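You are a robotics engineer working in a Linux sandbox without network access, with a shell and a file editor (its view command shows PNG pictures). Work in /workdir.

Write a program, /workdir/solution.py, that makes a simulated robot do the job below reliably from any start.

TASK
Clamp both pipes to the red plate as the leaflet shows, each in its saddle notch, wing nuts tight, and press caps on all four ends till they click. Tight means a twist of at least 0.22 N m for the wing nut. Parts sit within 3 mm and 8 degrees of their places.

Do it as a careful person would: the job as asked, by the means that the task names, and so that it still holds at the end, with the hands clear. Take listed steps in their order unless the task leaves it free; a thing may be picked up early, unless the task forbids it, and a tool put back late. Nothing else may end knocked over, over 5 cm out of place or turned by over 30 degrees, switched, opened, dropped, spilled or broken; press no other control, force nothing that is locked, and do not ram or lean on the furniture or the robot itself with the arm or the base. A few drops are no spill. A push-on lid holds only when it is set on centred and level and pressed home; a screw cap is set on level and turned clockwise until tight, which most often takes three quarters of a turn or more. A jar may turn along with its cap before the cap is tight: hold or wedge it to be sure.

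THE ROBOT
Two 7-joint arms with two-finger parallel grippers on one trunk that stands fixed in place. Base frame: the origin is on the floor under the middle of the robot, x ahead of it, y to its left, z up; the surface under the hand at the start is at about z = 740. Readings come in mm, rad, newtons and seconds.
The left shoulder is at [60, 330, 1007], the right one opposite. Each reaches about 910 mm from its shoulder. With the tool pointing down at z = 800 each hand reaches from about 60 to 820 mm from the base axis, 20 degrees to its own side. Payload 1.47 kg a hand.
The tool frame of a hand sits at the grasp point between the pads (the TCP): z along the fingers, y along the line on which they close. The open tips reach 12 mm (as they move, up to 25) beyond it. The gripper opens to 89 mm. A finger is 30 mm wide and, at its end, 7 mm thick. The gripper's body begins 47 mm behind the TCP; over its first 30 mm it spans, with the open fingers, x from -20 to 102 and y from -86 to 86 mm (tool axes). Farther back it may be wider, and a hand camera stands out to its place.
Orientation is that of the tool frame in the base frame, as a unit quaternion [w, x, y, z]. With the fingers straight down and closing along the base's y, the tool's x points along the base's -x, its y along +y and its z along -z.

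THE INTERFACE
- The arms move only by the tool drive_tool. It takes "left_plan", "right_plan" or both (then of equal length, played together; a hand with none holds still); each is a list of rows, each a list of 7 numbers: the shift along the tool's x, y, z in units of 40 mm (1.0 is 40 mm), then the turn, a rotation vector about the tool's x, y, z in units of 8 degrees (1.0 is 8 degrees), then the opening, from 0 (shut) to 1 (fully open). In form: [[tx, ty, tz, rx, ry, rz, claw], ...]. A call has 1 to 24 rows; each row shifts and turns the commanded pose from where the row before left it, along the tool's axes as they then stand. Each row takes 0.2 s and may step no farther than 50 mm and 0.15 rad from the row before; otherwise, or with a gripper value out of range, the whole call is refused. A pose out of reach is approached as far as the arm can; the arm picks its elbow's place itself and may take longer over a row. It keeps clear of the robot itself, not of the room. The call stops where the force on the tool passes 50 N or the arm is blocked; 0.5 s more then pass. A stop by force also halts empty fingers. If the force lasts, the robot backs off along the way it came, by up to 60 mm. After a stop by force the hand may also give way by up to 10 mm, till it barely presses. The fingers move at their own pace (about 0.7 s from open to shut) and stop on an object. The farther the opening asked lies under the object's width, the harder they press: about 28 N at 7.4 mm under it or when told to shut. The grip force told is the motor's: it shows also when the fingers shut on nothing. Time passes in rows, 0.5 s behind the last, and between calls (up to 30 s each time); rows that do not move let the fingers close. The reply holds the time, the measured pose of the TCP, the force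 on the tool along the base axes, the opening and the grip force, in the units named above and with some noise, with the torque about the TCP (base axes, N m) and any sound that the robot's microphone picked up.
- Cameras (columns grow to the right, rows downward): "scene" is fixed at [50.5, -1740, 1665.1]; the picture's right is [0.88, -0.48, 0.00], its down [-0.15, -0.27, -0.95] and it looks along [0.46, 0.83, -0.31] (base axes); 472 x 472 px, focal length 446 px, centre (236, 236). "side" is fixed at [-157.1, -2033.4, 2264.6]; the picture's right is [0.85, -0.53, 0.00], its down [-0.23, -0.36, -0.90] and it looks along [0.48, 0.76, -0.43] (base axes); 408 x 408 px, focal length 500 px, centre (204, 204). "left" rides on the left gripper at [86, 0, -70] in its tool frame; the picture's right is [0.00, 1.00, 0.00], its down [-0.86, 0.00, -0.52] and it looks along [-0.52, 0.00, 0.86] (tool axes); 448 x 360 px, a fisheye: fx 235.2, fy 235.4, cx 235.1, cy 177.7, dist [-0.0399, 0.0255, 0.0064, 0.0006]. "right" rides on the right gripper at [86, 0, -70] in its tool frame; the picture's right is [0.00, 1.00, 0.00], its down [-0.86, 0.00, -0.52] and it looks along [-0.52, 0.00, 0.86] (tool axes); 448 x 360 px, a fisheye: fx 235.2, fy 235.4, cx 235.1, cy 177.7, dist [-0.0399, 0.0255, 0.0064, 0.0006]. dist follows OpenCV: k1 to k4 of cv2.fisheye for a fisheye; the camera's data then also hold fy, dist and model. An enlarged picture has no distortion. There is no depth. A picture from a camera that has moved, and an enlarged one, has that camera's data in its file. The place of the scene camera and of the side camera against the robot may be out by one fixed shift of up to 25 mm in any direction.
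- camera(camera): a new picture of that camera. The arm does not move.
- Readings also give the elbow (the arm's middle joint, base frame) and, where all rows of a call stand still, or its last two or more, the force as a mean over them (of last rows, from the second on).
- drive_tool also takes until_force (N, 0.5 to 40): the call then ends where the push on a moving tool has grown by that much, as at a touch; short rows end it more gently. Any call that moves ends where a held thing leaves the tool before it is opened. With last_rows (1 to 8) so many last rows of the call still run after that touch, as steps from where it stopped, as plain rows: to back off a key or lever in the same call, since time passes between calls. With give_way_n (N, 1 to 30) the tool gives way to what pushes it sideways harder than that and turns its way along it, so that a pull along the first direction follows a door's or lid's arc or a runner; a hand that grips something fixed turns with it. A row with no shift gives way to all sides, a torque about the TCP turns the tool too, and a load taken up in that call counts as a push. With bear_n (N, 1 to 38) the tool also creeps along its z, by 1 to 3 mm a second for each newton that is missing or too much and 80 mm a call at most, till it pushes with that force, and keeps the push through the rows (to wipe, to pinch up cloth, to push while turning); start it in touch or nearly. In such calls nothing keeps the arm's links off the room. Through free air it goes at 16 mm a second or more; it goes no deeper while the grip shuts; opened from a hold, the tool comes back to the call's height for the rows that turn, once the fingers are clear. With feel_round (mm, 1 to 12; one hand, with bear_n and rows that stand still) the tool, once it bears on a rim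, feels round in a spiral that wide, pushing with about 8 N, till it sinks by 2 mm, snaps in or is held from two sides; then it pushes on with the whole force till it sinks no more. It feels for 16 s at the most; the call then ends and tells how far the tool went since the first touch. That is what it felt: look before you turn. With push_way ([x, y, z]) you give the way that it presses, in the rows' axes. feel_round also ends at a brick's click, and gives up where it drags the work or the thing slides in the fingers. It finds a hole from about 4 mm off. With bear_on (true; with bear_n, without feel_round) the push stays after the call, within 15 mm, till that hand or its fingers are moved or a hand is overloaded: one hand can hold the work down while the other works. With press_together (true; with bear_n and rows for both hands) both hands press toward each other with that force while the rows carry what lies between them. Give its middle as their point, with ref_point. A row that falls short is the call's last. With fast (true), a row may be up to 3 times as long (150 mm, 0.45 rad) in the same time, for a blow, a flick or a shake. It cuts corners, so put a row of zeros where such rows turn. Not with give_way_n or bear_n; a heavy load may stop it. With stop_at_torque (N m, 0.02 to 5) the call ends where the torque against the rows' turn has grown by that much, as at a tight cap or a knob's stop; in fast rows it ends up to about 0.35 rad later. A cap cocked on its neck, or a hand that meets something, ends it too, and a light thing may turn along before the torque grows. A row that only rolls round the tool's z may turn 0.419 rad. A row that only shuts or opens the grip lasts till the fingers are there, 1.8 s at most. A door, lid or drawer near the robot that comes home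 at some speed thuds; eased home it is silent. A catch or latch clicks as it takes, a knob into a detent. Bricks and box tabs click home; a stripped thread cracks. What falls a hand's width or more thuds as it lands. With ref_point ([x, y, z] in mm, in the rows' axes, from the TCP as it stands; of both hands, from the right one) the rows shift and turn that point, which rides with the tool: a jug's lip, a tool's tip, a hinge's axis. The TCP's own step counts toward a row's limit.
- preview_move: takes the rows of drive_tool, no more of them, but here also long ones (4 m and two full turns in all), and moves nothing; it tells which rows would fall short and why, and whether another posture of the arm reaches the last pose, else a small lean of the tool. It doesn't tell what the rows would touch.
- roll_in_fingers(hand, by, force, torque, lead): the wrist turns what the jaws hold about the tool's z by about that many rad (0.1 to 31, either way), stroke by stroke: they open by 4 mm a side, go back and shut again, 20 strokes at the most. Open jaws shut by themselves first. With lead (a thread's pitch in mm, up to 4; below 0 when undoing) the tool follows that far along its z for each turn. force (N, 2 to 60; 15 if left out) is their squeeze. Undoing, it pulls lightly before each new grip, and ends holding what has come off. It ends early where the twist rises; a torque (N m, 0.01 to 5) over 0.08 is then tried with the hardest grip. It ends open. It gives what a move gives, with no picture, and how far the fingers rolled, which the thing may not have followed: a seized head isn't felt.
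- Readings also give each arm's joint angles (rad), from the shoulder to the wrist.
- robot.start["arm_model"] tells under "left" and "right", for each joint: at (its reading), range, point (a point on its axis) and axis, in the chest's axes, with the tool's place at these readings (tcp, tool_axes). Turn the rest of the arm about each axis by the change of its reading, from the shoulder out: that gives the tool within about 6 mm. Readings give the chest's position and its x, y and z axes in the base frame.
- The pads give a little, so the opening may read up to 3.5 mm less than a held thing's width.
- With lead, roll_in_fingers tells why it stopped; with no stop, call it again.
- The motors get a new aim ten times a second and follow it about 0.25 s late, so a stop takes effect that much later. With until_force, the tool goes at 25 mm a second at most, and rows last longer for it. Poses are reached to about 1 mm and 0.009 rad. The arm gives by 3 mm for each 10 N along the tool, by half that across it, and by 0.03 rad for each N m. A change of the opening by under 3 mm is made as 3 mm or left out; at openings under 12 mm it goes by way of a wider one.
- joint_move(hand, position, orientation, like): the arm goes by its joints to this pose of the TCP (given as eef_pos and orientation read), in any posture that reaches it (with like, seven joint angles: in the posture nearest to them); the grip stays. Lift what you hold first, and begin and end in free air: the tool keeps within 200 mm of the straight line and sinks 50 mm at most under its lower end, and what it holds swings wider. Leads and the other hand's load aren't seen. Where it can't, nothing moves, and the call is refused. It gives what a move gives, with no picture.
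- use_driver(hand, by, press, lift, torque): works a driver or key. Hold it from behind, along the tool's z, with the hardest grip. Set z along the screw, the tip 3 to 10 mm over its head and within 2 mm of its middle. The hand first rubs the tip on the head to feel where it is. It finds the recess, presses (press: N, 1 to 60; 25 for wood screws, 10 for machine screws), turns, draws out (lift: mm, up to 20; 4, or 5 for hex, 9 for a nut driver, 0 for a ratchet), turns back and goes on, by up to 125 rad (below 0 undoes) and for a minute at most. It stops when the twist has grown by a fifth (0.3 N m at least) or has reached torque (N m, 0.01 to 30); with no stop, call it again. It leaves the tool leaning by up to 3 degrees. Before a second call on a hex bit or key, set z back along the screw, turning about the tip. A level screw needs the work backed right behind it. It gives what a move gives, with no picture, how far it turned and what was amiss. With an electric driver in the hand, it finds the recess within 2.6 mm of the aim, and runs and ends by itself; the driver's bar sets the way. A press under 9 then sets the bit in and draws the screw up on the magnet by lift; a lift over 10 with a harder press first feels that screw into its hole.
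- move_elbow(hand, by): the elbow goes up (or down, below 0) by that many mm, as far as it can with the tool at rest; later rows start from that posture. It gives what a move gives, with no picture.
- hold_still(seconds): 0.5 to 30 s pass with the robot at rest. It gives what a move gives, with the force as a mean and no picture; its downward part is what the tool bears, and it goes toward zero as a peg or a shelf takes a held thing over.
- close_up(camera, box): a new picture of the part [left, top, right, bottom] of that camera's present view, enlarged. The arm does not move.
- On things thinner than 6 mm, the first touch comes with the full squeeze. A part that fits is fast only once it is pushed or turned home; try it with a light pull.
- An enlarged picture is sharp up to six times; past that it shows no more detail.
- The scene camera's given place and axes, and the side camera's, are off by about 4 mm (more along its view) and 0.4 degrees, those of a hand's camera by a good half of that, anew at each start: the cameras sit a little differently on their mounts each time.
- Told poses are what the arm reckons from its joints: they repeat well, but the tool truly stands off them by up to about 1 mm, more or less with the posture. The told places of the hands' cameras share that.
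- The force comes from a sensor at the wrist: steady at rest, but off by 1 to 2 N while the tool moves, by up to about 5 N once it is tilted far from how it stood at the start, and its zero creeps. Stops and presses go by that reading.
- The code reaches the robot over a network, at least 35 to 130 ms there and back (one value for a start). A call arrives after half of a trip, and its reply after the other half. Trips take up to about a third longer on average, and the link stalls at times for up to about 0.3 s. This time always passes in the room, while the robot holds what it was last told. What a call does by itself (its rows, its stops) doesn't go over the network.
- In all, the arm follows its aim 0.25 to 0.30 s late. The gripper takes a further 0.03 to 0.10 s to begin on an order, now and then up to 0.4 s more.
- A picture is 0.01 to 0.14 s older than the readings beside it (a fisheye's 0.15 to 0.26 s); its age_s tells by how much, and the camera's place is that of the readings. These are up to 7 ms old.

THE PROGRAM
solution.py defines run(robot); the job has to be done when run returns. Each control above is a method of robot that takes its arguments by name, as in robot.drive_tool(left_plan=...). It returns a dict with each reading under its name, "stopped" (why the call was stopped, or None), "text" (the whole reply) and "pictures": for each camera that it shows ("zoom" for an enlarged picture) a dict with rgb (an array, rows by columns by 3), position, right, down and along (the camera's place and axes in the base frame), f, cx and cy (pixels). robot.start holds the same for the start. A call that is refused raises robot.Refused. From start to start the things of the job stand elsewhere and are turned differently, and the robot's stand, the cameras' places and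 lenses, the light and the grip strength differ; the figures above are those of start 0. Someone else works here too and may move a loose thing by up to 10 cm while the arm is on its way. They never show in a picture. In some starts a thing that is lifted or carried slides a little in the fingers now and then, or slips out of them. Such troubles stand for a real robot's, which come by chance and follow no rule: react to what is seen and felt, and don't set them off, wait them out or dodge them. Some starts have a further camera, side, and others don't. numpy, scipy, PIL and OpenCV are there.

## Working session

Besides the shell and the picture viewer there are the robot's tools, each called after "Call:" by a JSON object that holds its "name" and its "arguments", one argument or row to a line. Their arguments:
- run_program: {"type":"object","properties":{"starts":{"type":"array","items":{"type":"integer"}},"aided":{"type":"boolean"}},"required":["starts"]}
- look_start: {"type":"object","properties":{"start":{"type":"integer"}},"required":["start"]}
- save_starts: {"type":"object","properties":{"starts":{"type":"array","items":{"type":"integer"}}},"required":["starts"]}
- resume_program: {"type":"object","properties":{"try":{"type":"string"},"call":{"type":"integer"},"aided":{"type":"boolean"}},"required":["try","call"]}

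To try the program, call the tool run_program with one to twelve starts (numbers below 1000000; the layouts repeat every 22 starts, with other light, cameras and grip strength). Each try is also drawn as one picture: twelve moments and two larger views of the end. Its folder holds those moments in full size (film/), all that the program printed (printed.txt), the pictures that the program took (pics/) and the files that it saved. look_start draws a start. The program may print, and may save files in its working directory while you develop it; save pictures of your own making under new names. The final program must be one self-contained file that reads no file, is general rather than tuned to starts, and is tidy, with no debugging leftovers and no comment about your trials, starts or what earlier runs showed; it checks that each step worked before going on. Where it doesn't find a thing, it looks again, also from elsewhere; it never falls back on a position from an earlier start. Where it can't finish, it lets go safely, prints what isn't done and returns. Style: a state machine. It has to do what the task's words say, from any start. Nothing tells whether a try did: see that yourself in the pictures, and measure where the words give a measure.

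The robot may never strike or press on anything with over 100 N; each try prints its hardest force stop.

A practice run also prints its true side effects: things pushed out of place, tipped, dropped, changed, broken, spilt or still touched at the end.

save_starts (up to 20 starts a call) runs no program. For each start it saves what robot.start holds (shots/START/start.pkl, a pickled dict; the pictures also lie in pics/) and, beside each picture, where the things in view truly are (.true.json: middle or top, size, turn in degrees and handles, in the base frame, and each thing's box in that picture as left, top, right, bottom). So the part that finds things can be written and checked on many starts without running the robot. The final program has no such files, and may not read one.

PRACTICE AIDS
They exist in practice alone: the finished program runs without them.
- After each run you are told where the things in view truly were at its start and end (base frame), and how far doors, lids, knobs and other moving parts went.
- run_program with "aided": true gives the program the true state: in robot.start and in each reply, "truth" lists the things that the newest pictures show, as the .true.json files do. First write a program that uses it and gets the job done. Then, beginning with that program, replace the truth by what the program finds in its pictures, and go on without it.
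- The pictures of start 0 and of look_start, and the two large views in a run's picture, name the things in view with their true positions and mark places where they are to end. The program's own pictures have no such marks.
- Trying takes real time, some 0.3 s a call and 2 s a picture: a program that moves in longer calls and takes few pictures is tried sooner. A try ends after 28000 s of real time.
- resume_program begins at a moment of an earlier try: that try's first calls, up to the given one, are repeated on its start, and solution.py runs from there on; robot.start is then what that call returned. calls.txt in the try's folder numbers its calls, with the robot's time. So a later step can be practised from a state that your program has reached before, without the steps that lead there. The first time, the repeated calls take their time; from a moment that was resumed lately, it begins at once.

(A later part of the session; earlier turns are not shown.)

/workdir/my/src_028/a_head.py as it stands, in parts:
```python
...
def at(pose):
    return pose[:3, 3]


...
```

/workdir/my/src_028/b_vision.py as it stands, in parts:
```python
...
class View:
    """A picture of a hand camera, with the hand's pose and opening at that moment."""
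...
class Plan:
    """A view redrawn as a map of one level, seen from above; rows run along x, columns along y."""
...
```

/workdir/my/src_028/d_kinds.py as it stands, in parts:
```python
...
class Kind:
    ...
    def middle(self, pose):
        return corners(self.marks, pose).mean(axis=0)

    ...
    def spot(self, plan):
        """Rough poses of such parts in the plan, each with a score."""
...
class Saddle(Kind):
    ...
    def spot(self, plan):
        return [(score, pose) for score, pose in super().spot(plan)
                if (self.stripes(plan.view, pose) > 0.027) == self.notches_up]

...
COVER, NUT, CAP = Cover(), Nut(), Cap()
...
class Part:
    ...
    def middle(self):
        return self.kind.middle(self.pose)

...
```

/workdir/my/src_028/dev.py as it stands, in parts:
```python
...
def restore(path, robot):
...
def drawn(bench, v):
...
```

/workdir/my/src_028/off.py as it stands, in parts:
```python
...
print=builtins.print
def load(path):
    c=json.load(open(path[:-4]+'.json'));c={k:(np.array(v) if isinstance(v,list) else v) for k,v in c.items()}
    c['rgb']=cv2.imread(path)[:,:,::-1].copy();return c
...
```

```bash
cd /workdir; cat src/g_job.py
```

```text
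# ---------------------------------------------------------------- the job

# The doubt in a part's shift and turn; for a held part, the third figure is along the line of sight.
ON_ITS_STUD = (1, 1, 4, 1e-6, 1e-6, 0.3)
LEVEL_AND_STRAIGHT = (2, 2, 0.1, 1e-6, 1e-6, 1e-6)
HELD_FAST = (2, 0.3, 0.05, 1e-6, 1e-6, 1e-6)
SLIPPED = (5, 0.5, 2, 0.01, 0.1, 0.01)

WOUND_UP = 125 * DEG
TIGHT = 0.45        # N m
PATIENCE = 30       # how often one step may be planned anew


class Job:
    """The state machine. Each state is a method that returns the name of the next one."""

    def __init__(self, robot):
        self.bench = Bench(robot)
        self.steps = [CLEAR_THE_WAY] + STEPS
        self.skipped = []
        self.effort = self.troubles = self.surveys = self.strokes = 0
        self.traces = {kind: [] for kind in KINDS}      # where parts went missing
        self.arm = self.bench.left
        self.part = None        # the part that is being worked on
        self.move = None        # what is being done with it
        self.held = None        # its pose in the tool's frame, while it is in the fingers
        self.width = 0.0        # the opening read when it was taken
        self.sought = None      # the kind of part that has gone missing
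        self.clicked = False    # whether the cap of this step has clicked

    def run(self):
        state = 'set_up'
        while state != 'end':
            state = self.advance(state)
        for kind, place in self.skipped + self.steps:
            if kind:
                print(f'Not done: the {kind.name} at y = {at(place)[1]:.0f} mm on the plate')

    def advance(self, state):
        self.effort += state in ('set_up', 'choose', 'recover')
        try:
            return getattr(self, state)()
        except Exception as trouble:
            print(f'{state}: {trouble}')
            dev_trace(trouble)
            self.troubles += 1
            if state == 'set_up':
                return state if self.effort < 4 else 'end'
            return 'recover' if state != 'finish' and self.effort < PATIENCE + 5 else 'end'

    @property
    def place(self):
        """Where the part of the present step belongs, as the working arm reckons."""
        return self.arm.plate @ self.steps[0].place

    def missing(self, kind):
        return len(self.bench.parts(kind)) < sum(step.kind is kind for step in self.steps)

    # ---- finding and taking a part

    def set_up(self):
        bench, height = self.bench, 160 + 15 * self.effort
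        for arm in bench.arms:
            arm.unwind()
        bench.acquaint(bench.left, height)
        bench.left.move(bench.left.home)
        bench.left.unwind()
        bench.acquaint(bench.right, height)
        bench.locate_leaflet(bench.right)
        for traces in self.traces.values():
            traces += [carry(bench.plate, (-80, y, 0)) for y in (-90, 90)]
        return 'survey'

    def survey(self):
        self.surveys += 1
        self.bench.survey(self.surveys - 1)
        return 'survey' if self.surveys == 1 and any(map(self.missing, KINDS)) else 'choose'

    def choose(self):
        """Pick the next part and what to do with it."""
        bench, self.part = self.bench, None
        if not self.steps:
            return 'finish'
        if self.effort > PATIENCE:
            return 'give_up'
        kind, place = self.steps[0]
        parts = bench.parts(kind) if kind else list(filter(bench.in_the_way, bench.loose))
        if not parts and not kind:
            return 'next_step'
        if not parts:
            raise Trouble(f'no {kind.name} was found')
        target = at(bench.plate @ place if kind else bench.plate)
        planners = [Planner(bench, part, place) for part in parts]
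        for planner in sorted(planners, key=lambda each: (not each.part.view, not each.at_once, norm(each.part.middle - target))):
            part = self.part = planner.part
            self.arm = bench.nearest_arm(part.middle)
            for move in planner.moves():
                self.move, self.arm = move, move.holds[0].arm
                if not part.seen_by(self.arm) or self.arm.parked:
                    return 'inspect'
                if planner.within_joint_limits(move):
                    return 'take'
            if not part.view:
                return 'inspect'
        raise Trouble(f'no grip on the {self.part.kind.name} was found')

    def inspect(self):
        """Measure the part from close above, with the arm that is to take it."""
        bench, arm, part, kind = self.bench, self.arm, self.part, self.part.kind
        bench.overlook(arm, part.middle + (kind.view_ahead, 0, 0), kind.view_height + max(0, at(part.pose)[2] - bench.table - 20))
        if part.view:
            guesses = [arm.plate @ inv(part.view.arm.plate) @ part.pose]
        else:
            bench.notice(arm.look(), close=True)
            part = min(bench.loose, key=lambda other: norm(other.middle - self.part.middle), default=None)
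            if part is None or part.kind is not kind or norm(part.middle - self.part.middle) > 25:
                raise Trouble(f'the {kind.name} is not where it was')
            self.part, guesses = part, kind.variants(part.pose)
        view = arm.zoom(corners(kind.marks, part.pose))
        fits = [fit(kind.marks, [view], pose, ON_A_LEVEL) for pose in guesses]
        pose, support = max(fits, key=lambda entry: entry[1])
        dev_note('inspect', kind.name, *[entry[1] for entry in fits])
        if support > 0.66:
            part.pose, part.view = pose, view
            return 'choose'
        bench.loose.remove(part)
        found = bench.find(arm, kind, part.middle, [part.pose])
        if found is None:
            raise Trouble(f'the {kind.name} does not look like one from close by')
        bench.loose.append(found)
        return 'choose'

    def take(self):
        bench, part, kind = self.bench, self.part, self.part.kind
        bench.call(self.arm)
        for arm, grip, slack, _ in self.move.holds:
            bench.travel(arm, part.pose @ grip.tool @ shift(z=-STAND_OFF), opening=grip.width + slack)
            if arm is self.arm and not self.look_again():
                return 'choose'
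            tool = arm.plate @ inv(self.arm.plate) @ part.pose @ grip.tool
            arm.move(tool @ shift(z=-24))
            met = arm.feel(24 * tool[:3, 2], 7, 4) > 2
            if not met:
                arm.grip(max(0.0, grip.width - 12))
            if met or not arm.holds(grip.width, 8 if tilt(part.pose) > UPRIGHT else 0):
                bench.failed_grips.append(tool)
                raise Trouble(f'the fingers met something on their way to the {kind.name}' if met else
                              f'the fingers closed to {arm.opening:.0f} mm and do not hold the {kind.name}')
        self.arm.partner = self.move.holds[1].arm if len(self.move.holds) > 1 else None
        self.held, self.width = inv(self.arm.aim) @ part.pose, self.arm.opening
        bench.loose.remove(part)
        if kind not in PIPES:
            self.arm.move(self.arm.aim @ shift(z=-20), step=10)
        return self.move.state

    def look_again(self):
        """With the fingers just before the part, a second view fixes its pose. Returns whether the plan stands."""
        part, kind = self.part, self.part.kind
        view = self.arm.zoom(corners(kind.marks, part.pose))
        pose, _ = fit(kind.marks, [part.view, view], part.pose, (3, 3, 2, 1e-6, 1e-6, 0.1), (3, 1.5, 1))
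        dev_note('again', kind.name, pose, part.pose, agreement(kind.marks, view, pose, 1), agreement(kind.marks, part.view, pose, 1))
        if agreement(kind.marks, view, pose, 1) < 0.45 or gap(pose, part.pose)[0] > 4:
            raise Trouble(f'the {kind.name} no longer lies as it was seen')
        wrong_way = kind is CAP and not CAP.right_way_round(view, pose)
        part.pose = pose @ turn(z=np.pi * wrong_way)
        return not wrong_way

    # ---- with a part in the fingers

    def holders(self):
        return [hold.arm for hold in self.move.holds if hold.arm.holds(self.width, 8 * (self.part.kind is NUT))]

    def bring(self, pose):
        """Carry the part to a pose in free air."""
        self.bench.travel(self.arm, pose @ inv(self.held), carry(self.held, self.part.kind.cloud[::10]))
        if len(self.holders()) < len(self.move.holds):
            raise Trouble(f'the {self.part.kind.name} has slipped out of the fingers')

    def examine(self):
        """See how the part sits in the fingers; it may have slid or turned between the pads."""
        arm, kind = self.arm, self.part.kind
        view = arm.zoom(corners(kind.marks, arm.aim @ self.held))
        if view.shows(corners(kind.marks, view.tool @ self.held), 0).mean() < 0.4:
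            return
        x, _, z = kind.middle(self.held) - at(arm.mount)
        pads = shift(z=18) @ turn(y=np.arctan2(x, z))
        marks = [shape.moved(inv(pads) @ self.held) for shape in kind.marks]
        for slack, reaches, most, enough in ((HELD_FAST, (2, 1, 1), 1.5, 0.6), (SLIPPED, (7, 4, 2, 1, 1), 12, 0.45)):
            moved, support = fit(marks, [view], view.tool @ pads, slack, reaches, view.tool @ pads)
            distance, angle = gap(moved, view.tool @ pads)
            dev_note('held', kind.name, inv(view.tool) @ moved, pads, support)
            if support > enough and distance < most and angle < 10 * DEG:
                self.held = inv(view.tool) @ moved @ inv(pads) @ self.held
                return
        if kind not in PIPES:
            raise Trouble(f'the {kind.name} has turned in the fingers')

    def put(self, *poses, step=10.0):
        self.arm.move(*(pose @ inv(self.held) for pose in poses), step=step)

    def height_over(self, pose):
        return at(self.arm.aim @ self.held)[2] - at(pose)[2]

    def let_go(self, pose):
        """Open the fingers and draw them up, leaving the part in that pose."""
        arms = [hold.arm for hold in self.move.holds]
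        self.part.pose, self.part.view, self.held, self.arm.partner = pose, None, None, None
        for arm in arms:
            arm.grip(arm.opening + 9)
        for arm in arms:
            arm.move(raised(arm.aim, 45), step=15)

    def set_down(self):
        arm, kind = self.arm, self.part.kind
        self.bring(raised(self.move.goal, 16))
        if not arm.feel((0, 0, -12), 6, 3):
            dev_note('left', arm.feel((0, 0, -8), 2.5, 1))
        self.let_go(kind.settled(self.move.goal))
        self.bench.loose.append(self.part)
        if tilt(arm.aim @ DOWN) > 40 * DEG:
            self.bench.park(arm)
        return 'choose'

    def slide(self):
        self.put(raised(self.move.goal, 1.5), step=6)
        self.put(self.move.goal)
        self.let_go(self.move.goal)
        self.bench.loose.append(self.part)
        return 'choose'

    def slip_on(self):
        """Lower a saddle or a cover over its stud."""
        arm, goal = self.arm, self.move.goal
        height = STUD_TOP - at(self.steps[0].place)[2]
        self.bring(raised(goal, height + 10))
        self.examine()
        self.put(raised(goal, height + 2))
        left = arm.feel((0, 0, -9), 4, 1)
        dev_note('enter', left, arm.reading('contact_force'))
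        if left > 2:
            arm.press(10, feel_round=3)
        left = arm.feel((0, 0, -self.height_over(goal) - 3), 9, 4)
        dev_note('seat', left - 3, arm.reading('contact_force'))
        if self.height_over(goal) > 3:
            raise Trouble(f'the {self.part.kind.name} sticks {self.height_over(goal):.0f} mm above its seat')
        self.let_go(goal)
        return 'check'

    def lay_pipe(self):
        """Both hands carry the outer pipe level; one hand carries the inner pipe tipped and folds it down."""
        arm, hold, goal = self.arm, self.move.holds[0], self.move.goal
        if arm.partner:
            self.bring(raised(goal, 50))
            self.examine()
            self.put(raised(goal, 12))
        else:
            if tilt(arm.aim @ self.held) < PIPE_TILT - 8 * DEG:
                self.put(*(raised(pose, 2) for pose in swung_up(hold, arm.aim @ self.held)))
            self.bring(raised(swung_up(hold, goal)[-1], 45))
            self.examine()
            self.put(*(raised(pose, 1) for pose in swung_up(hold, goal)[::-1]), raised(goal, 5))
        left = arm.feel((0, 0, -self.height_over(goal) - 4), 7, 2)
        dev_note('seat', left - 4)
        self.let_go(goal)
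        return 'check'

    # ---- the wing nuts

    def start_nut(self):
        """Set the nut on its stud and turn it on as far as the wrist goes."""
        arm, goal = self.arm, self.move.goal
        goal = goal @ turn(z=WOUND_UP - arm.twist(goal @ inv(self.held)))
        self.bring(raised(goal, 12))
        self.examine()
        self.put(raised(goal, 2))
        left = arm.feel((0, 0, -11), 3, 1)
        dev_note('nut touch', left)
        if left > 6:
            arm.press(8, feel_round=3)
        if self.height_over(goal) > -1.5:
            raise Trouble('the wing nut does not go onto its stud')
        held, self.held, self.strokes = self.held, None, 0
        axis = shift(*at(arm.aim @ held))
        arm.follow([axis @ turn(z=-angle) @ inv(axis) @ arm.aim for angle in np.linspace(0, 2 * WOUND_UP, 36)], bear_n=4)
        arm.aim = arm.measured()
        self.part.pose = arm.aim @ held
        return 'screw'

    def wings_grip(self):
        """The tool's pose on the wings from which the wrist can make half a turn."""
        return min((self.part.pose @ grip.tool for grip in NUT.flats(5.5)),
                   key=lambda tool: abs(self.arm.twist(tool) - np.pi / 2))

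    def reach_nut(self):
        """Go back to a nut that sits on its stud."""
        self.part.pose, self.strokes = NUT.settled(self.part.pose), 0
        self.bench.hover(self.arm, raised(self.wings_grip(), 20))
        return 'screw'

    def screw(self):
        """Half a turn: let go of the wings, swing back, grip them again and turn."""
        arm, nut = self.arm, self.part
        arm.grip(50)
        guess = shift(*at(self.place)[:2], at(nut.pose)[2]) @ turn(z=heading(nut.pose))
        nut.pose, support = fit(NUT.marks, [arm.zoom(corners(NUT.marks, guess))], guess, ON_ITS_STUD)
        height, tool = at(nut.pose)[2] - at(self.place)[2], self.wings_grip()
        self.strokes += 1
        if support < 0.4 or self.strokes > 30:
            raise Trouble('the wing nut does not run down its stud')
        arm.roll(arm.twist(arm.aim) - arm.twist(tool))
        arm.move(tool)
        arm.grip(0)
        bearing_down = {'bear_n': 4} if height > 7.9 else {}
        free = arm.roll(np.pi, step=0.41 if height > 2.2 else 0.14, stop_at_torque=0.3, **bearing_down)
        if self.strokes < 3 or not free: dev_note('stroke', self.strokes, height, support, nut.pose, guess)
        if bearing_down:
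            arm.aim = arm.measured()
        nut.pose = arm.aim @ inv(tool) @ nut.pose
        if not free and height > 2.5:
            raise Trouble(f'the wing nut binds {height:.0f} mm above the cover plate')
        return 'screw' if free else 'tighten'

    def tighten(self):
        arm, nut = self.arm, self.part
        for _ in range(12):
            arm.roll(4 * DEG, step=0.04)
            dev_note(arm.reading('ft_torque')[2], arm.opening)
            if arm.reading('ft_torque')[2] > (TIGHT if arm.opening < 7 else TIGHT / 1.5):
                nut.pose = shift(*at(self.place)) @ turn(z=heading(arm.aim) + np.pi / 2)
                arm.grip(34)
                arm.move(raised(arm.aim, 45), step=15)
                return 'check'
        raise Trouble('the wing nut does not get tight')

    # ---- the caps

    def start_cap(self):
        """Push the cap onto the end of its pipe; a picture of the hexagon and a touch on its top give the line."""
        arm, hexagon = self.arm, self.move.goal @ shift(-CAP_HOME)
        before = shift(CAP_HOME - 21)
        self.bring(hexagon @ before)
        self.examine()
        seen, support = fit([HEXAGON], [arm.zoom(corners([HEXAGON], hexagon))], hexagon, LEVEL_AND_STRAIGHT, (3, 1.5, 1))
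        dev_note('hexagon', seen, hexagon, support)
        if support > 0.5:
            hexagon = seen
        self.put(raised(hexagon @ before, CAP_ON_TOP + 5), raised(hexagon, CAP_ON_TOP + 5))
        hexagon = at_height(hexagon, at(arm.touch_down(11) @ self.held)[2] - CAP_ON_TOP)
        dev_note('touch', hexagon, seen)
        self.put(raised(hexagon, CAP_ON_TOP + 5), raised(hexagon @ before, CAP_ON_TOP + 5), hexagon @ before)
        goal = hexagon @ shift(CAP_HOME)
        _, short = arm.shove(goal @ inv(self.held), goal[:3, 0], 14, 1)
        self.clicked = arm.snapped
        if short > 4.5 and not self.clicked:
            self.put(hexagon @ before)
            raise Trouble('the cap does not go onto the pipe')
        self.let_go(goal)
        return 'press_cap'

    def press_cap(self):
        """Push the cap home from behind with the shut fingers, until it clicks."""
        arm, cap = self.arm, shift(*at(self.part.pose)) @ turn(z=heading(self.place))
        for depth in (7, 10, 4):
            if not self.clicked:
                tool = min((cap @ grasp((-25, 0, 0), yaw, 0, depth).tool for yaw in (np.pi, 0)), key=arm.strain)
                behind = shift(*-12 * cap[:3, 0]) @ tool
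                self.bench.travel(arm, behind, opening=0)
                hardest, _ = arm.shove(tool, cap[:3, 0], 42, 6)
                self.clicked = arm.snapped
                arm.move(behind, step=5)
                if hardest < 5 and not self.clicked:
                    raise Trouble('the cap is no longer on the pipe')
        if not self.clicked:
            raise Trouble('the cap does not click')
        self.part.pose = cap
        return 'check'

    # ---- checking, and what follows on trouble

    def sits(self, pose, leeway=(3, 3, 4)):
        """Whether a part in that pose is in the place of the present step."""
        off = inv(self.place) @ pose
        angle = tilt(off) if self.part.kind is NUT else norm(rotvec(off))
        return (np.abs(at(off)) < leeway).all() and min(angle, np.pi - angle) < 6 * DEG

    def check(self):
        arm, part, kind = self.arm, self.part, self.part.kind
        self.bench.overlook(arm, part.middle + (kind.view_ahead, 0, 0), kind.view_height + 40)
        pose, support = fit(kind.marks, [arm.zoom(corners(kind.marks, part.pose))], part.pose, ON_A_LEVEL)
        dev_note('check', kind.name, pose, self.place, support)
        if support < 0.3 or not self.sits(pose, (5, 3, 4) if kind is CAP else (3, 3, 4)):
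            raise Trouble(f'the {kind.name} is not in its place')
        return 'next_step'

    def next_step(self):
        if self.steps.pop(0).kind:
            self.bench.mounted.append(self.part)
        self.part, self.clicked, self.effort, self.troubles = None, False, 0, 0
        return 'choose'

    def recover(self):
        """Put down what is still in the fingers, draw both hands back, and find out how things lie."""
        bench, part = self.bench, self.part
        if self.held is not None:
            holders = self.holders()
            if len(holders) == len(self.move.holds) and self.move.state not in ('set_down', 'slide') and self.move.goal is not part.pose:
                back = Move(self.move.holds, part.pose, 'lay_pipe' if part.kind in PIPES else 'set_down')
                self.move = back if part.kind in PIPES else next(Planner(bench, part).relays(back.holds), back)
                return self.move.state
            part.pose, self.held = self.arm.aim @ self.held, None
            if len(holders) < 2:
                self.arm.partner = None
            for arm in holders[:1]:
                arm.feel((0, 0, min(-1, bench.table + 2 - lowest(arm.aim, arm.opening))), 6, 4)
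        self.arm.partner = None
        for arm in bench.arms:
            bench.retire(arm)
        self.sought, self.part = part.kind if part else self.steps[0].kind if self.steps else None, None
        if part:
            bench.loose = [other for other in bench.loose if other is not part]
            self.traces[part.kind].append(part.middle)
        return 'choose' if self.effort > PATIENCE else 'search' if self.sought else 'survey'

    def search(self):
        """Look for a missing part round where it was: first as it would lie on a level, then anyhow, then everywhere."""
        bench, kind, traces = self.bench, self.sought, self.traces[self.sought]
        traces.insert(0, traces.pop())
        near = np.r_[traces[0][:2], bench.table + 30]
        self.arm = bench.nearest_arm(near)
        in_place = kind is self.steps[0].kind and norm((kind.middle(self.place) - near)[:2]) < 50
        if self.troubles % 2 and not in_place:
            bench.overlook(self.arm, near + (90, 0, 0), 335)
            bench.notice(self.arm.look(), [kind])
            if not self.missing(kind):
                return 'choose'
        self.part = bench.find(self.arm, kind, near, [self.place] if in_place else [])
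        if self.part is None:
            return 'survey'
        dev_note('found', kind.name, self.part.pose)
        if in_place and self.sits(self.part.pose, {NUT: (4, 4, 17), CAP: (16, 4, 4)}.get(kind, (3, 3, 4))):
            return {NUT: 'reach_nut', CAP: 'press_cap'}.get(kind, 'next_step')
        bench.loose.append(self.part)
        return 'choose'

    def give_up(self):
        """The job goes on without a cap, but not without any other part."""
        self.skipped.append(self.steps.pop(0))
        self.clicked, self.effort = False, 0
        return 'choose' if self.skipped[-1].kind in (None, CAP) else 'finish'

    def finish(self):
        for arm in self.bench.arms:
            self.bench.retire(arm)
        return 'end'


def run(robot):
    Job(robot).run()
```

```bash
cd /workdir; cat src/dev.py src/x5.py src/off.py src/t.py; ls my runs | head -150; cat my/tl.py my/ed.py
```

```text
# ================================================================ DEV ONLY
import pickle, time
np.set_printoptions(precision=2, suppress=True, linewidth=170)
TILES = []
_align = align
def tile(view, items, label=''):
    im = np.ascontiguousarray(view.rgb[:, :, ::-1])
    for shape, seen in items:
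        p, n = silhouette(view, shape, seen)
        ok = view.shows(carry(view.pose @ seen, p), 0.7) if shape.colour != 'dark' else np.ones(len(p), bool)
        for q, o in zip(view.pixels(carry(seen, p)), ok):
            cv2.circle(im, tuple(np.round(q * 4).astype(int)), 3, (255, 0, 255) if o else (255, 128, 0), -1, cv2.LINE_AA, 2)
    cv2.putText(im, f'{len(TILES)} {label}', (3, 15), 0, 0.5, (0, 255, 255), 1)
    TILES.append(im)
QUIET = [False]
def align(sightings, placing, slack, reaches, within=0.6):
    x, s = _align(sightings, placing, slack, reaches, within)
    if QUIET[0] or not len(reaches): return x, s
    by = {}
    for (v, sh), seen in zip(sightings, placing(x)):
        by.setdefault(id(v), (v, []))[1].append((sh, seen))
    for v, items in by.values():
        tile(v, items, f'{s:.2f}')
    return x, s
def flush(cols=5, per=20, s=0.8):
    for k in range(0, len(TILES), per):
        ims = [cv2.resize(i, None, fx=s, fy=s, interpolation=cv2.INTER_AREA) for i in TILES[k:k + per]]
        w = int(449 * s) + 1
        M = np.zeros((((len(ims) + cols - 1) // cols) * w, cols * w, 3), np.uint8)
        for j, i in enumerate(ims):
            r, c = divmod(j, cols); i = i[:w, :w]; M[r * w:r * w + i.shape[0], c * w:c * w + i.shape[1]] = i
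        cv2.imwrite(f'tiles{k // per:02d}.png', M)
class Counter:
    def __init__(s, robot): s.robot = robot; s.n = 0; s.start = robot.start; s.Refused = robot.Refused
    def __getattr__(s, k):
        f = getattr(s.robot, k)
        def g(**kw):
            s.n += 1; r = f(**kw); s.last = r; return r
        return g
def snap(robot, cam, point, half, label=''):
    c = robot.start['pictures'][cam]; d = np.asarray(point) - c['position']
    u = c['cx'] + c['f'] * (d @ c['right']) / (d @ c['along']); v = c['cy'] + c['f'] * (d @ c['down']) / (d @ c['along'])
    a = max(25, half * c['f'] / norm(d))
    im = robot.close_up(camera=cam, box=[int(max(0, u - a)), int(max(0, v - a)), int(u + a), int(v + a)])['pictures']['zoom']['rgb'][:, :, ::-1].copy()
    cv2.putText(im, f'{len(TILES)} {label}', (3, 15), 0, 0.5, (0, 255, 255), 1); TILES.append(im)
def ft(arm, label=''):
    arm.rest(0.6); r = arm.reply
    print(label, 'F', np.array(r.get(arm.name + '_mean force', r[arm.name + '_contact_force'])), 'T', np.array(r[arm.name + '_ft_torque']).round(3).tolist(), 'w', arm.opening, 'g', r[arm.name + '_grasp_force'], 'p', at(arm.measured()))
def show(T): return f'{at(T)} rv {rotvec(T) / DEG}'

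import io
def _classes(): return {k: v for k, v in globals().items() if isinstance(v, (type, Kind)) and getattr(v, '__module__', None) == Trouble.__module__}
def dump(obj, path, robot):
    names = {id(v): k for k, v in _classes().items()}; names[id(robot)] = 'robot'
    memo = {}; table = []
    def enc(o):
        if id(o) in names: return ('@g', names[id(o)])
        if isinstance(o, tuple) and hasattr(o, '_fields'): return ('@n', type(o).__name__, [enc(v) for v in o])
        if isinstance(o, (list, tuple, set)): return ('@l', type(o).__name__, [enc(v) for v in o])
        if isinstance(o, dict): return ('@d', [(enc(k), enc(v)) for k, v in o.items() if k != 'pictures'])
        if id(type(o)) in names:
            if id(o) not in memo:
                memo[id(o)] = len(table); table.append(None)
                table[memo[id(o)]] = (type(o).__name__, {k: enc({} if k == 'layers' else v) for k, v in o.__dict__.items()})
            return ('@o', memo[id(o)])
        return ('@v', o)
    root = enc(obj); pickle.dump((root, table), open(path, 'wb'))
def restore(path, robot):
    root, table = pickle.load(open(path, 'rb')); G = globals(); objs = [object.__new__(G[n]) for n, _ in table]
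    def dec(e):
        if e[0] == '@g': return robot if e[1] == 'robot' else G[e[1]]
        if e[0] == '@n': return G[e[1]](*[dec(v) for v in e[2]])
        if e[0] == '@l': return {'list': list, 'tuple': tuple, 'set': set}[e[1]](dec(v) for v in e[2])
        if e[0] == '@d': return {dec(k): dec(v) for k, v in e[1]}
        if e[0] == '@o': return objs[e[1]]
        return e[1]
    for o, (_, d) in zip(objs, table): o.__dict__.update({k: dec(v) for k, v in d.items()})
    return dec(root)
COL = {'lower saddle': (255, 0, 0), 'upper saddle': (255, 255, 0), 'inner pipe': (255, 0, 255), 'outer pipe': (255, 0, 255), 'cover plate': (0, 0, 255), 'wing nut': (0, 255, 0), 'cap': (255, 255, 255)}
def drawn(bench, v):
    im = np.ascontiguousarray(v.rgb[:, :, ::-1])
    for part in bench.loose:
        for sh in part.kind.shapes:
            p, n = silhouette(v, sh, inv(v.pose) @ part.pose)
            for q in v.project(carry(part.pose, p)): cv2.circle(im, tuple(np.round(q).astype(int)), 1, COL[part.kind.name], -1)
    for q in v.project(bench.leaflet[::7]): cv2.circle(im, tuple(np.round(q).astype(int)), 0, (0, 128, 255), -1)
    return im

import traceback, builtins
LOG = []
def print(*items):
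    LOG.append(' '.join(map(str, items)))
def summary():
    open('log.txt', 'w').write('\n'.join(LOG) + '\n')
    lines = [l[:110] for l in LOG if l[:1] not in ' [']
    builtins.print('\n'.join(lines if len(lines) < 9 else lines[:4] + ['...'] + lines[-4:]))
def guarded(body):
    def run(robot):
        robot = Counter(robot)
        try: body(robot)
        except Exception as e:
            tb = traceback.extract_tb(e.__traceback__); print('EXC', type(e).__name__, str(e)[:200], [f'{f.name}:{f.lineno}' for f in tb[-4:]])
        finally: flush(**FLUSH); summary()
    return run
FLUSH = {}

def dev_note(*items):
    out = []; mats = [i for i in items if isinstance(i, np.ndarray) and i.shape == (4, 4)]
    for i in items:
        if isinstance(i, np.ndarray) and i.shape == (4, 4):
            if i is mats[0]: out.append(f'd {at(i) - at(mats[1])} r {rotvec(i @ inv(mats[1])) / DEG}' if len(mats) > 1 else show(i))
        elif isinstance(i, float): out.append(f'{i:.2f}')
        else: out.append(str(i))
    print('   ', ' '.join(out))
def dev_trace(e):
    if not isinstance(e, Trouble):
        print('EXC', type(e).__name__, [f'{f.name}:{f.lineno}' for f in traceback.extract_tb(e.__traceback__)[-5:]])
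def drive(robot, job=None, state='set_up', stop=lambda job, state: False):
    job = job or Job(robot); k = 0
    while state != 'end' and not stop(job, state):
        if state in ('choose', 'search', 'recover'):
            dump((job, state), f'job{robot.n + BASE[0]:04d}.pkl', robot)
        if state not in ('choose', 'inspect', 'check', 'screw', 'next_step'):
            extra = ''
            if state == 'take': extra = f"{job.part.kind.name} {at(job.part.pose).round()} tilt {tilt(job.part.pose) / DEG:.0f} {[(h.arm.name[0], int(h.grip.width), h.slack, round(float(h.cost), 1)) for h in job.move.holds]} > {job.move.state} {at(job.move.goal).round()} tilt {tilt(job.move.goal) / DEG:.0f}"
            print(f'[{robot.n + BASE[0]} t{len(TILES)}] {state} {extra}')
        t0 = time.process_time(); was = state
        state = job.advance(state)
        if time.process_time() - t0 > 25: print('    cpu', was, round(time.process_time() - t0))
        if was == 'survey': print('    counts', [len(job.bench.parts(k)) for k in KINDS])
    dump((job, state), f'job{robot.n + BASE[0]:04d}.pkl', robot)
    print('STOP', robot.n + BASE[0], state, 'steps left', len(job.steps), 'skipped', len(job.skipped))
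    return job
BASE = [0]
def resumed(robot, run, call):
    BASE[0] = call
    job, state = restore(f'/workdir/runs/{run}/job{call:04d}.pkl', robot)
    for arm in job.bench.arms:
        arm.reply = robot.start
        if gap(arm.aim, arm.measured())[0] > 1: print('resumed off by', arm.name, gap(arm.aim, arm.measured())[0]); arm.aim = arm.measured()
    return job, state
@guarded
def run(robot):
    drive(robot, stop=lambda job, state: job.troubles >= 3)
import glob,json,sys,os
sys.path.insert(0,'/workdir/my')
from mont import mont
for f in sorted(glob.glob('/workdir/src/[a-z]_*.py'))+['/workdir/src/dev.py']: exec(compile(open(f).read(),f,'exec'))
print=builtins.print
def load(path):
    c=json.load(open(path[:-4]+'.json'));c={k:(np.array(v) if isinstance(v,list) else v) for k,v in c.items()}
    c['rgb']=cv2.imread(path)[:,:,::-1].copy();return c
class Fake:
    opening=88.9;mount=MOUNT;grey=np.full(3,110,np.float32);plate=None
    def __init__(s,**k): s.__dict__.update(k)
    @property
    def table(s): return at(s.plate)[2]-PLATE_HEIGHT
exec(open('off.py').read())
for s in [int(a) for a in sys.argv[1:]]:
    b,views=restore(f'/workdir/runs/014_start{s}/bench.pkl',None)
    b.loose=[];b.failed_grips=[];t=time.time()
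    for v in views[1:]: b.notice(v)
    out=[f'{s} {[len(b.parts(k)) for k in KINDS]} {time.time()-t:.0f}s']
    for step in [CLEAR_THE_WAY]*4+STEPS:
        for it in range(4):
            t=time.time()
            cands=b.parts(step.kind) if step.kind else list(filter(b.in_the_way,b.loose))
            if not cands: break
            part=min(cands,key=lambda p:(not Planner(b,p,step.place).at_once,norm(p.middle-(at(b.plate@step.place) if step.place is not None else at(b.plate)))))
            m=next(Planner(b,part,step.place).moves(),None); name=part.kind.name[:3]
            if m is None: out.append(f'{name}:NONE');b.loose.remove(part);break
            out.append(f"{name}:{''.join(h.arm.name[0].upper()+str(int(h.grip.width))+'c%.0f'%h.cost for h in m.holds)}"+('' if m.state not in('set_down','slide') else f'>{m.state[:2]}{at(m.goal)[:2].round().astype(int).tolist()}t{tilt(m.goal)/DEG:.0f}')+(f'({time.time()-t:.0f}s)' if time.time()-t>3 else ''))
            if m.state in('set_down','slide'):
                part.pose=part.kind.settled(m.goal) if m.state=='set_down' else m.goal
                if step.place is None: break
            else:
                b.loose.remove(part);b.mounted.append(Part(step.kind,m.goal));break
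    print(' '.join(out))
my:
a.png
b.png
c.png
cal0.npy
cal1.py
cal2.py
cal3.npy
cal3.py
cal4.npy
cal4.py
col.py
e1.py
e2.py
e3.py
e4.py
e5.py
ed.py
fit.py
g1.py
g2.py
g3.py
g4.py
g5.py
geo.py
lay.png
lay.py
lib.py
mk.sh
mont.py
r1.py
r2.py
r3.py
r4.py
r5.py
r6.py
src_024
src_028
t.py
tl.py

runs:
001_start0
003_start0
004_start0
005_start0
006_start0
007_start0
008_start0
008_start1
008_start5
009_start0
009_start1
009_start17
009_start19
010_start0
010_start1
010_start17
010_start19
011_start0
012_start0
013_start0
013_start1
013_start10
013_start11
013_start2
013_start3
013_start4
013_start5
013_start6
013_start7
013_start8
013_start9
014_start0
014_start10
014_start13
014_start17
014_start19
014_start2
014_start3
014_start4
014_start6
014_start7
014_start8
014_start9
015_start0
015_start1
015_start3
016_start0
016_start1
016_start3
017_start0
017_start1
017_start3
017_start4
018_start0
019_start0
020_start0
021_start0
022_start0
023_start0
024_start0
024_start1
024_start2
024_start3
024_start4
024_start5
024_start6
024_start7
025_start0
025_start1
025_start19
025_start2
025_start3
025_start4
025_start6
025_start7
026_start2
027_start0
027_start1
027_start3
027_start4
027_start6
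027_start7
028_start0
028_start1
028_start19
028_start2
028_start3
028_start4
028_start6
028_start7
import sys,cv2,numpy as np
# usage: tl.py run:tile,tile ... -> my/a.png
ims=[]
for a in sys.argv[1:]:
    run,ts=a.split(':')
    for t in ts.split(','):
        r=t.split('-')
        for t in range(int(r[0]),int(r[-1])+1):
            M=cv2.imread(f'/workdir/runs/{run}/tiles{t//20:02d}.png');w=360
            r_,c=divmod(t%20,5); ims.append(M[r_*w:(r_+1)*w,c*w:(c+1)*w])
cols=min(5,len(ims))
while len(ims)%cols: ims.append(np.zeros_like(ims[0]))
cv2.imwrite('/workdir/my/a.png',np.vstack([np.hstack(ims[i:i+cols]) for i in range(0,len(ims),cols)]))
def sub(p,*pairs):
    p='/workdir/src/'+p; s=open(p).read()
    for a,b in zip(pairs[::2],pairs[1::2]):
        assert s.count(a)==1,(p,a,s.count(a))
        s=s.replace(a,b)
    open(p,'w').write(s)
def between(p,a,b,new):
    p='/workdir/src/'+p; s=open(p).read()
    assert s.count(a)==1,(p,a,s.count(a))
    i=s.index(a); j=len(s) if b is None else s.index(b,i+1)
    open(p,'w').write(s[:i]+new+s[j:])
```

```bash
cd /workdir; cat runs/028_start19/log.txt | cut -c1-200 | tail -60; ls runs/028_start19 | head -50; echo; grep -v '^    ' runs/028_start7/log.txt | cut -c1-200 | tail -50
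```

```text
[0 t0] set_up 
    plate touch -1.71
    plate touch -0.34
[54 t14] survey 
    counts [1, 1, 2, 2, 2, 4, 2]
    inspect wing nut 0.83 0.70
[80 t16] take wing nut [449. -62. 749.] tilt 92 [('r', 16, 14, 18.5)] > set_down [394.  11. 749.] tilt 92
    again wing nut d [-0.21 -0.3  -0.87] r [ 0.   -0.    0.37] 0.87 0.84
take: the fingers closed to 6 mm and do not hold the wing nut
[86 t18] recover 
[91 t18] search 
    inspect wing nut 0.66 0.49
    seek 0.46 0.45 0.44
    fits 0.64
[105 t23] take wing nut [454. -66. 748.] tilt 92 [('l', 16, 14, 18.5)] > set_down [377.  -9. 749.] tilt 92
    again wing nut d [ 0.32 -0.    0.13] r [ 0.   -0.    0.22] 0.36 0.39
take: the wing nut no longer lies as it was seen
[108 t25] recover 
[112 t25] search 
    seek 0.45 0.42 0.41
[119 t25] survey 
    counts [1, 1, 2, 2, 2, 4, 2]
    inspect wing nut 0.60 0.47
    seek 0.45 0.45 0.44
    fits 0.65
[147 t30] take wing nut [454. -67. 747.] tilt 92 [('l', 16, 14, 18.6)] > set_down [377.  -9. 749.] tilt 92
    again wing nut d [0.   0.24 0.  ] r [-0.    0.    0.23] 0.36 0.40
take: the wing nut no longer lies as it was seen
STOP 150 recover steps left 15 skipped 0
calls.txt
film
film.png
job0073.pkl
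job0079.pkl
job0086.pkl
job0091.pkl
job0093.pkl
job0104.pkl
job0108.pkl
job0112.pkl
job0137.pkl
job0146.pkl
job0150.pkl
log.txt
pics
printed.txt
solution.py
tiles00.png
tiles01.png

[0 t0] set_up 
[52 t14] survey 
[74 t16] take wing nut [462. -40. 748.] tilt 92 [('l', 38, 14, 0.0)] > set_down [413. -21. 744.] tilt 27
[80 t18] set_down 
[91 t19] take cover plate [ 480. -150.  756.] tilt 0 [('r', 30, 7, 3.4)] > set_down [ 572. -432.  742.] tilt 0
[97 t21] set_down 
[106 t22] take cover plate [ 475. -198.  756.] tilt 0 [('r', 30, 14, 1.0)] > set_down [ 418. -471.  742.] tilt 0
[112 t24] set_down 
[123 t25] take lower saddle [433. 316. 740.] tilt 0 [('l', 67, 14, 0.0)] > slip_on [560.  35. 769.] tilt 0
[129 t27] slip_on 
[142 t30] take lower saddle [417. 466. 740.] tilt 0 [('l', 67, 14, 0.0)] > slip_on [ 560. -135.  769.] tilt 0
[148 t32] slip_on 
[165 t35] take inner pipe [ 590. -305.  751.] tilt 1 [('r', 16, 14, 0.0)] > lay_pipe [490. -51. 783.] tilt 0
[170 t37] lay_pipe 
[185 t40] take outer pipe [545. 233. 750.] tilt 1 [('l', 16, 14, 0.3), ('r', 16, 14, 6.8)] > lay_pipe [490. -50. 783.] tilt 0
[194 t42] lay_pipe 
[210 t46] take upper saddle [443. 148. 740.] tilt 0 [('l', 67, 14, 0.0)] > slip_on [560.  35. 783.] tilt 0
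[216 t48] slip_on 
[231 t51] take upper saddle [411. 231. 740.] tilt 0 [('r', 67, 14, 2.0)] > slip_on [ 561. -136.  783.] tilt 0
[237 t53] slip_on 
[251 t56] take cover plate [ 417. -470.  741.] tilt 0 [('r', 68, 14, 5.2)] > slip_on [560.  35. 797.] tilt 0
[257 t58] slip_on 
choose: no cover plate was found
[267 t60] recover 
[271 t60] search 
inspect: the cover plate is not where it was
[277 t60] recover 
[282 t60] search 
[295 t84] take cover plate [764. -22. 757.] tilt 61 [('r', 68, 14, 10.7)] > set_down [415.  77. 748.] tilt 31
take: the cover plate no longer lies as it was seen
STOP 298 recover steps left 7 skipped 0
```

```bash
cd /workdir; python3 my/tl.py 028_start19:14-28; ls shots | tr '\n' ' '; cat my/lay.py | head -50
```

```text
0 1 10 11 12 13 14 15 16 17 18 19 2 3 4 5 6 7 8 9 from fit import *
ims=[]
for s in range(20):
    st=pickle.load(open(f'/workdir/shots/{s}/start.pkl','rb'))['pictures']
    X,Y=np.meshgrid(np.arange(850,250,-2.5),np.arange(680,-680,-2.5),indexing='ij')
    out=np.zeros(X.shape+(3,),np.uint8)
    for h,m in (('left',Y>0),('right',Y<=0)):
        cam=st[h];uv=project(cam,np.c_[X.ravel(),Y.ravel(),np.full(X.size,750)]).astype(np.float32).reshape(*X.shape,2)
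        o=cv2.remap(cam['rgb'],uv[...,0],uv[...,1],cv2.INTER_CUBIC);out[m]=o[m]
    ims.append(out[:,:,::-1].copy())
mont(ims,3,'a.png',1.0,list(range(20)))
```

View /workdir/my/a.png

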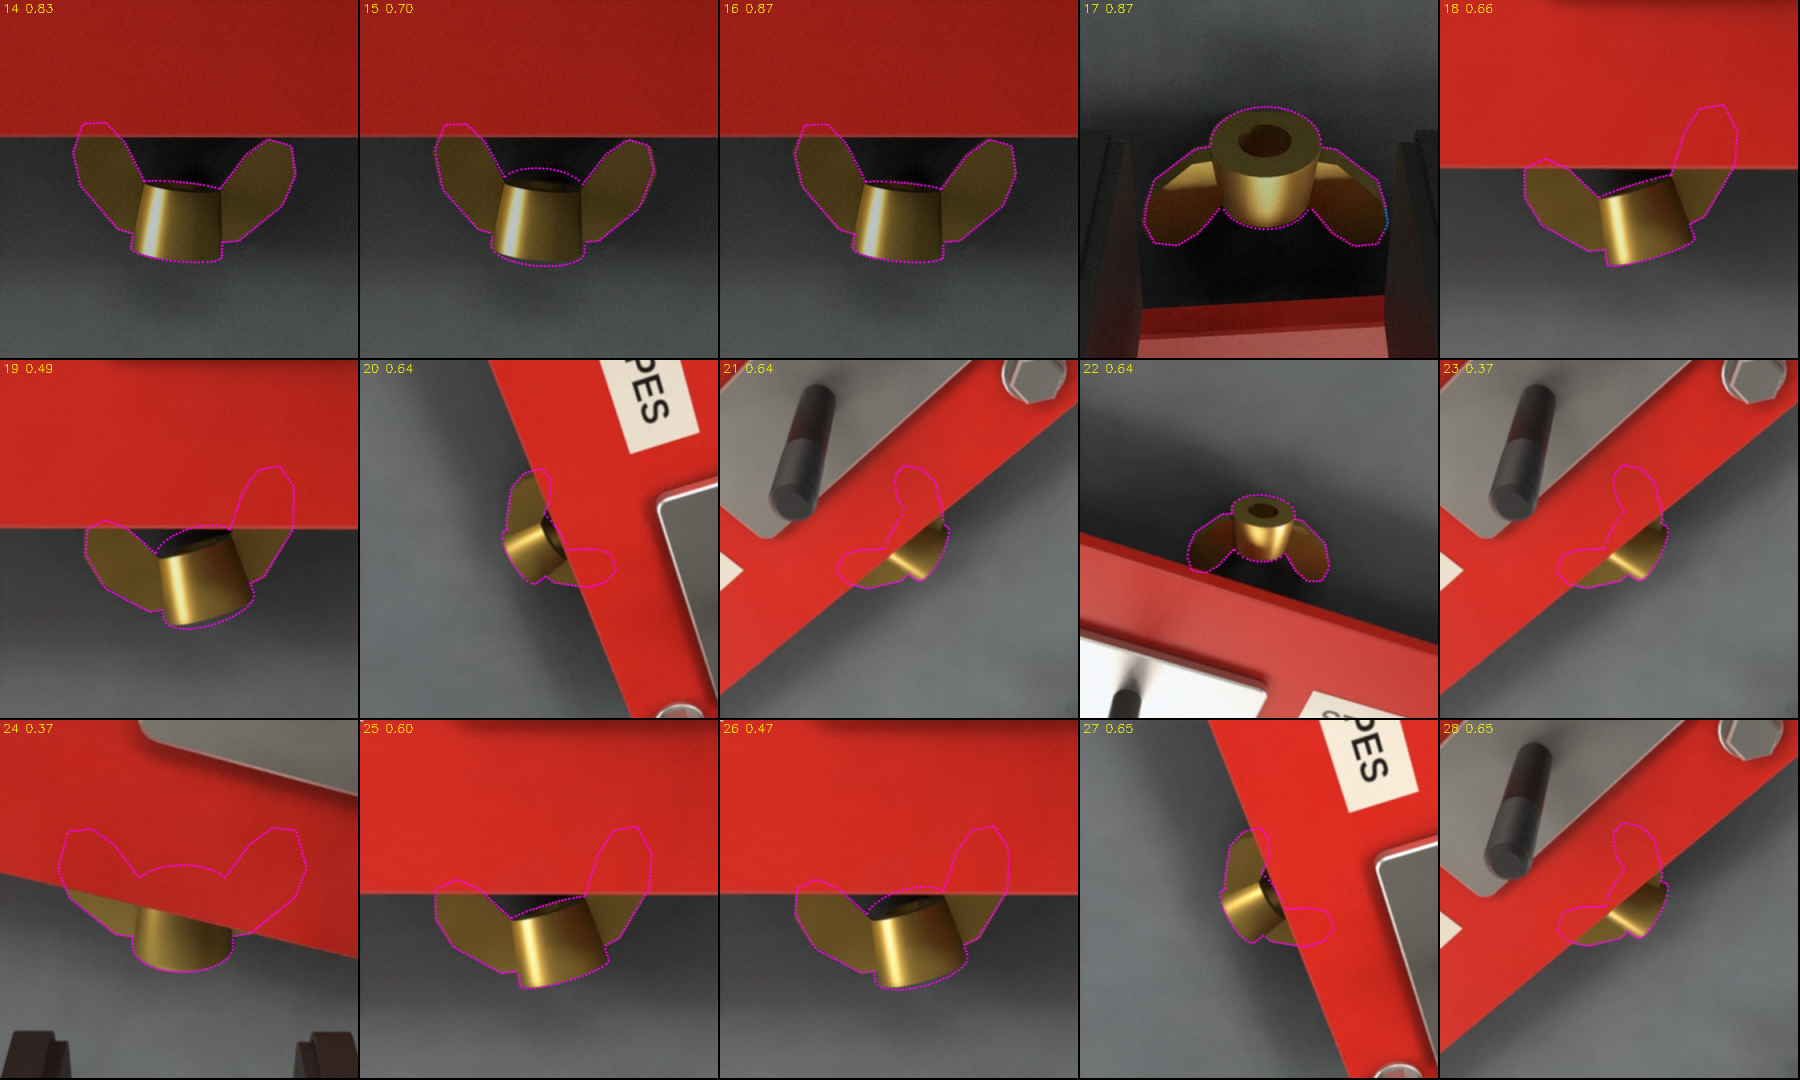

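```bash
cd /workdir; sed -n 155,170p runs/028_start7/calls.txt | cut -c1-160; ls runs/028_start7/pics | sed -n 1,400p | tr '\n' ' ' | cut -c1-3000; ls runs/028_start7/*.pkl | tr '\n' ' '
```

```text
155 285.3 s drive_tool
156 287.2 s drive_tool
157 289.1 s drive_tool
158 289.2 s close_up
159 293.7 s drive_tool
160 294.8 s hold_still
161 295.8 s joint_move
162 298.8 s drive_tool
163 299.0 s camera
164 299.8 s close_up
165 300.1 s preview_move
166 302.8 s drive_tool
167 302.9 s close_up
168 304.3 s drive_tool
169 306.3 s drive_tool
170 307.4 s drive_tool
000_left.json 000_left.png 000_right.json 000_right.png 000_scene.json 000_scene.png 000_side.json 000_side.png 006_left.json 006_left.png 009_zoom.json 009_zoom.png 011_zoom.json 011_zoom.png 014_zoom.json 014_zoom.png 016_zoom.json 016_zoom.png 021_zoom.json 021_zoom.png 024_zoom.json 024_zoom.png 038_right.json 038_right.png 040_zoom.json 040_zoom.png 043_zoom.json 043_zoom.png 045_zoom.json 045_zoom.png 048_zoom.json 048_zoom.png 053_zoom.json 053_zoom.png 056_zoom.json 056_zoom.png 066_right.json 066_right.png 069_right.json 069_right.png 071_right.json 071_right.png 074_right.json 074_right.png 076_right.json 076_right.png 081_left.json 081_left.png 084_left.json 084_left.png 086_left.json 086_left.png 089_left.json 089_left.png 091_left.json 091_left.png 092_zoom.json 092_zoom.png 096_zoom.json 096_zoom.png 112_right.json 112_right.png 113_zoom.json 113_zoom.png 116_zoom.json 116_zoom.png 129_right.json 129_right.png 130_zoom.json 130_zoom.png 133_zoom.json 133_zoom.png 148_left.json 148_left.png 149_zoom.json 149_zoom.png 153_zoom.json 153_zoom.png 160_zoom.json 160_zoom.png 167_zoom.json 167_zoom.png 170_left.json 170_left.png 171_zoom.json 171_zoom.png 174_zoom.json 174_zoom.png 182_zoom.json 182_zoom.png 190_zoom.json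 190_zoom.png 195_right.json 195_right.png 196_zoom.json 196_zoom.png 199_zoom.json 199_zoom.png 206_zoom.json 206_zoom.png 213_zoom.json 213_zoom.png 217_left.json 217_left.png 218_zoom.json 218_zoom.png 222_zoom.json 222_zoom.png 232_zoom.json 232_zoom.png 242_zoom.json 242_zoom.png 245_left.json 245_left.png 246_zoom.json 246_zoom.png 249_zoom.json 249_zoom.png 255_zoom.json 255_zoom.png 263_zoom.json 263_zoom.png 267_right.json 267_right.png 268_zoom.json 268_zoom.png 272_zoom.json 272_zoom.png 279_zoom.json 279_zoom.png 287_zoom.json 287_zoom.png 289_right.json 289_right.png 290_zoom.json 290_zoom.png 293_zoom.json 293_zoom.png 301_zoom.json 301_zoom.png 308_zoom.json 308_zoom.png 314_left.json 314_left.png 319_right.json 319_right.png 326_zoom.json 326_zoom.png 328_zoom.json 328_zoom.png 331_zoom.json 331_zoom.png 333_zoom.json 333_zoom.png 335_zoom.json 335_zoom.png 337_zoom.json 337_zoom.png 341_zoom.json 341_zoom.png 
runs/028_start7/job0070.pkl runs/028_start7/job0073.pkl runs/028_start7/job0087.pkl runs/028_start7/job0090.pkl runs/028_start7/job0102.pkl runs/028_start7/job0105.pkl runs/028_start7/job0117.pkl runs/028_start7/job0122.pkl runs/028_start7/job0138.pkl runs/028_start7/job0141.pkl runs/028_start7/job0158.pkl runs/028_start7/job0164.pkl runs/028_start7/job0179.pkl runs/028_start7/job0184.pkl runs/028_start7/job0206.pkl runs/028_start7/job0209.pkl runs/028_start7/job0225.pkl runs/028_start7/job0230.pkl runs/028_start7/job0247.pkl runs/028_start7/job0250.pkl runs/028_start7/job0267.pkl runs/028_start7/job0271.pkl runs/028_start7/job0273.pkl runs/028_start7/job0277.pkl runs/028_start7/job0282.pkl runs/028_start7/job0294.pkl runs/028_start7/job0298.pkl 
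```

```bash
cd /workdir/src; cat > t9.py <<'EOF'
exec(open('off.py').read())
job,st=restore('/workdir/runs/028_start7/job0158.pkl',None)
b=job.bench; arm=b.right; arm.reply={'right_width':88.9}
v=View(load('/workdir/runs/028_start7/pics/195_right.png'),arm)
eye=at(v.pose); reach=1.3*(eye[2]-b.table)
plan=Plan(v,b.table+10,np.maximum(eye[:2]-reach,(230,-720)),eye[:2]+(reach/3,reach),1.5)
COVER.least_score=0
print([(round(s,2),at(p).round()) for s,p in COVER.spot(plan)])
print([(p.kind.name,p.middle.round(),round(p.score,2)) for p in b.loose])
cv2.imwrite('/workdir/my/a.png',cv2.resize(np.hstack([v.rgb[:,:,::-1],drawn(b,v)]),None,fx=2,fy=2))
EOF
python3 t9.py
```

```text
[(0.55, array([ 573., -430.,  740.])), (0.15, array([767.,  29., 740.]))]
[('inner pipe', array([ 589., -304.,  751.]), np.float64(1.0)), ('wing nut', array([ 384., -269.,  748.]), 0.74), ('cap', array([ 455., -380.,  757.]), 0.66), ('upper saddle', array([443., 149., 749.]), 0.86), ('outer pipe', array([546., 233., 751.]), np.float64(1.0)), ('wing nut', array([413., -21., 748.]), 0.84), ('cover plate', array([ 572., -432.,  747.]), 0.88), ('cap', array([ 460., -337.,  757.]), 0.83), ('cap', array([ 464., -292.,  757.]), 0.82), ('cap', array([ 469., -248.,  757.]), 0.81), ('cover plate', array([ 418., -471.,  747.]), 0.84), ('upper saddle', array([411., 231., 749.]), 0.91)]
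```

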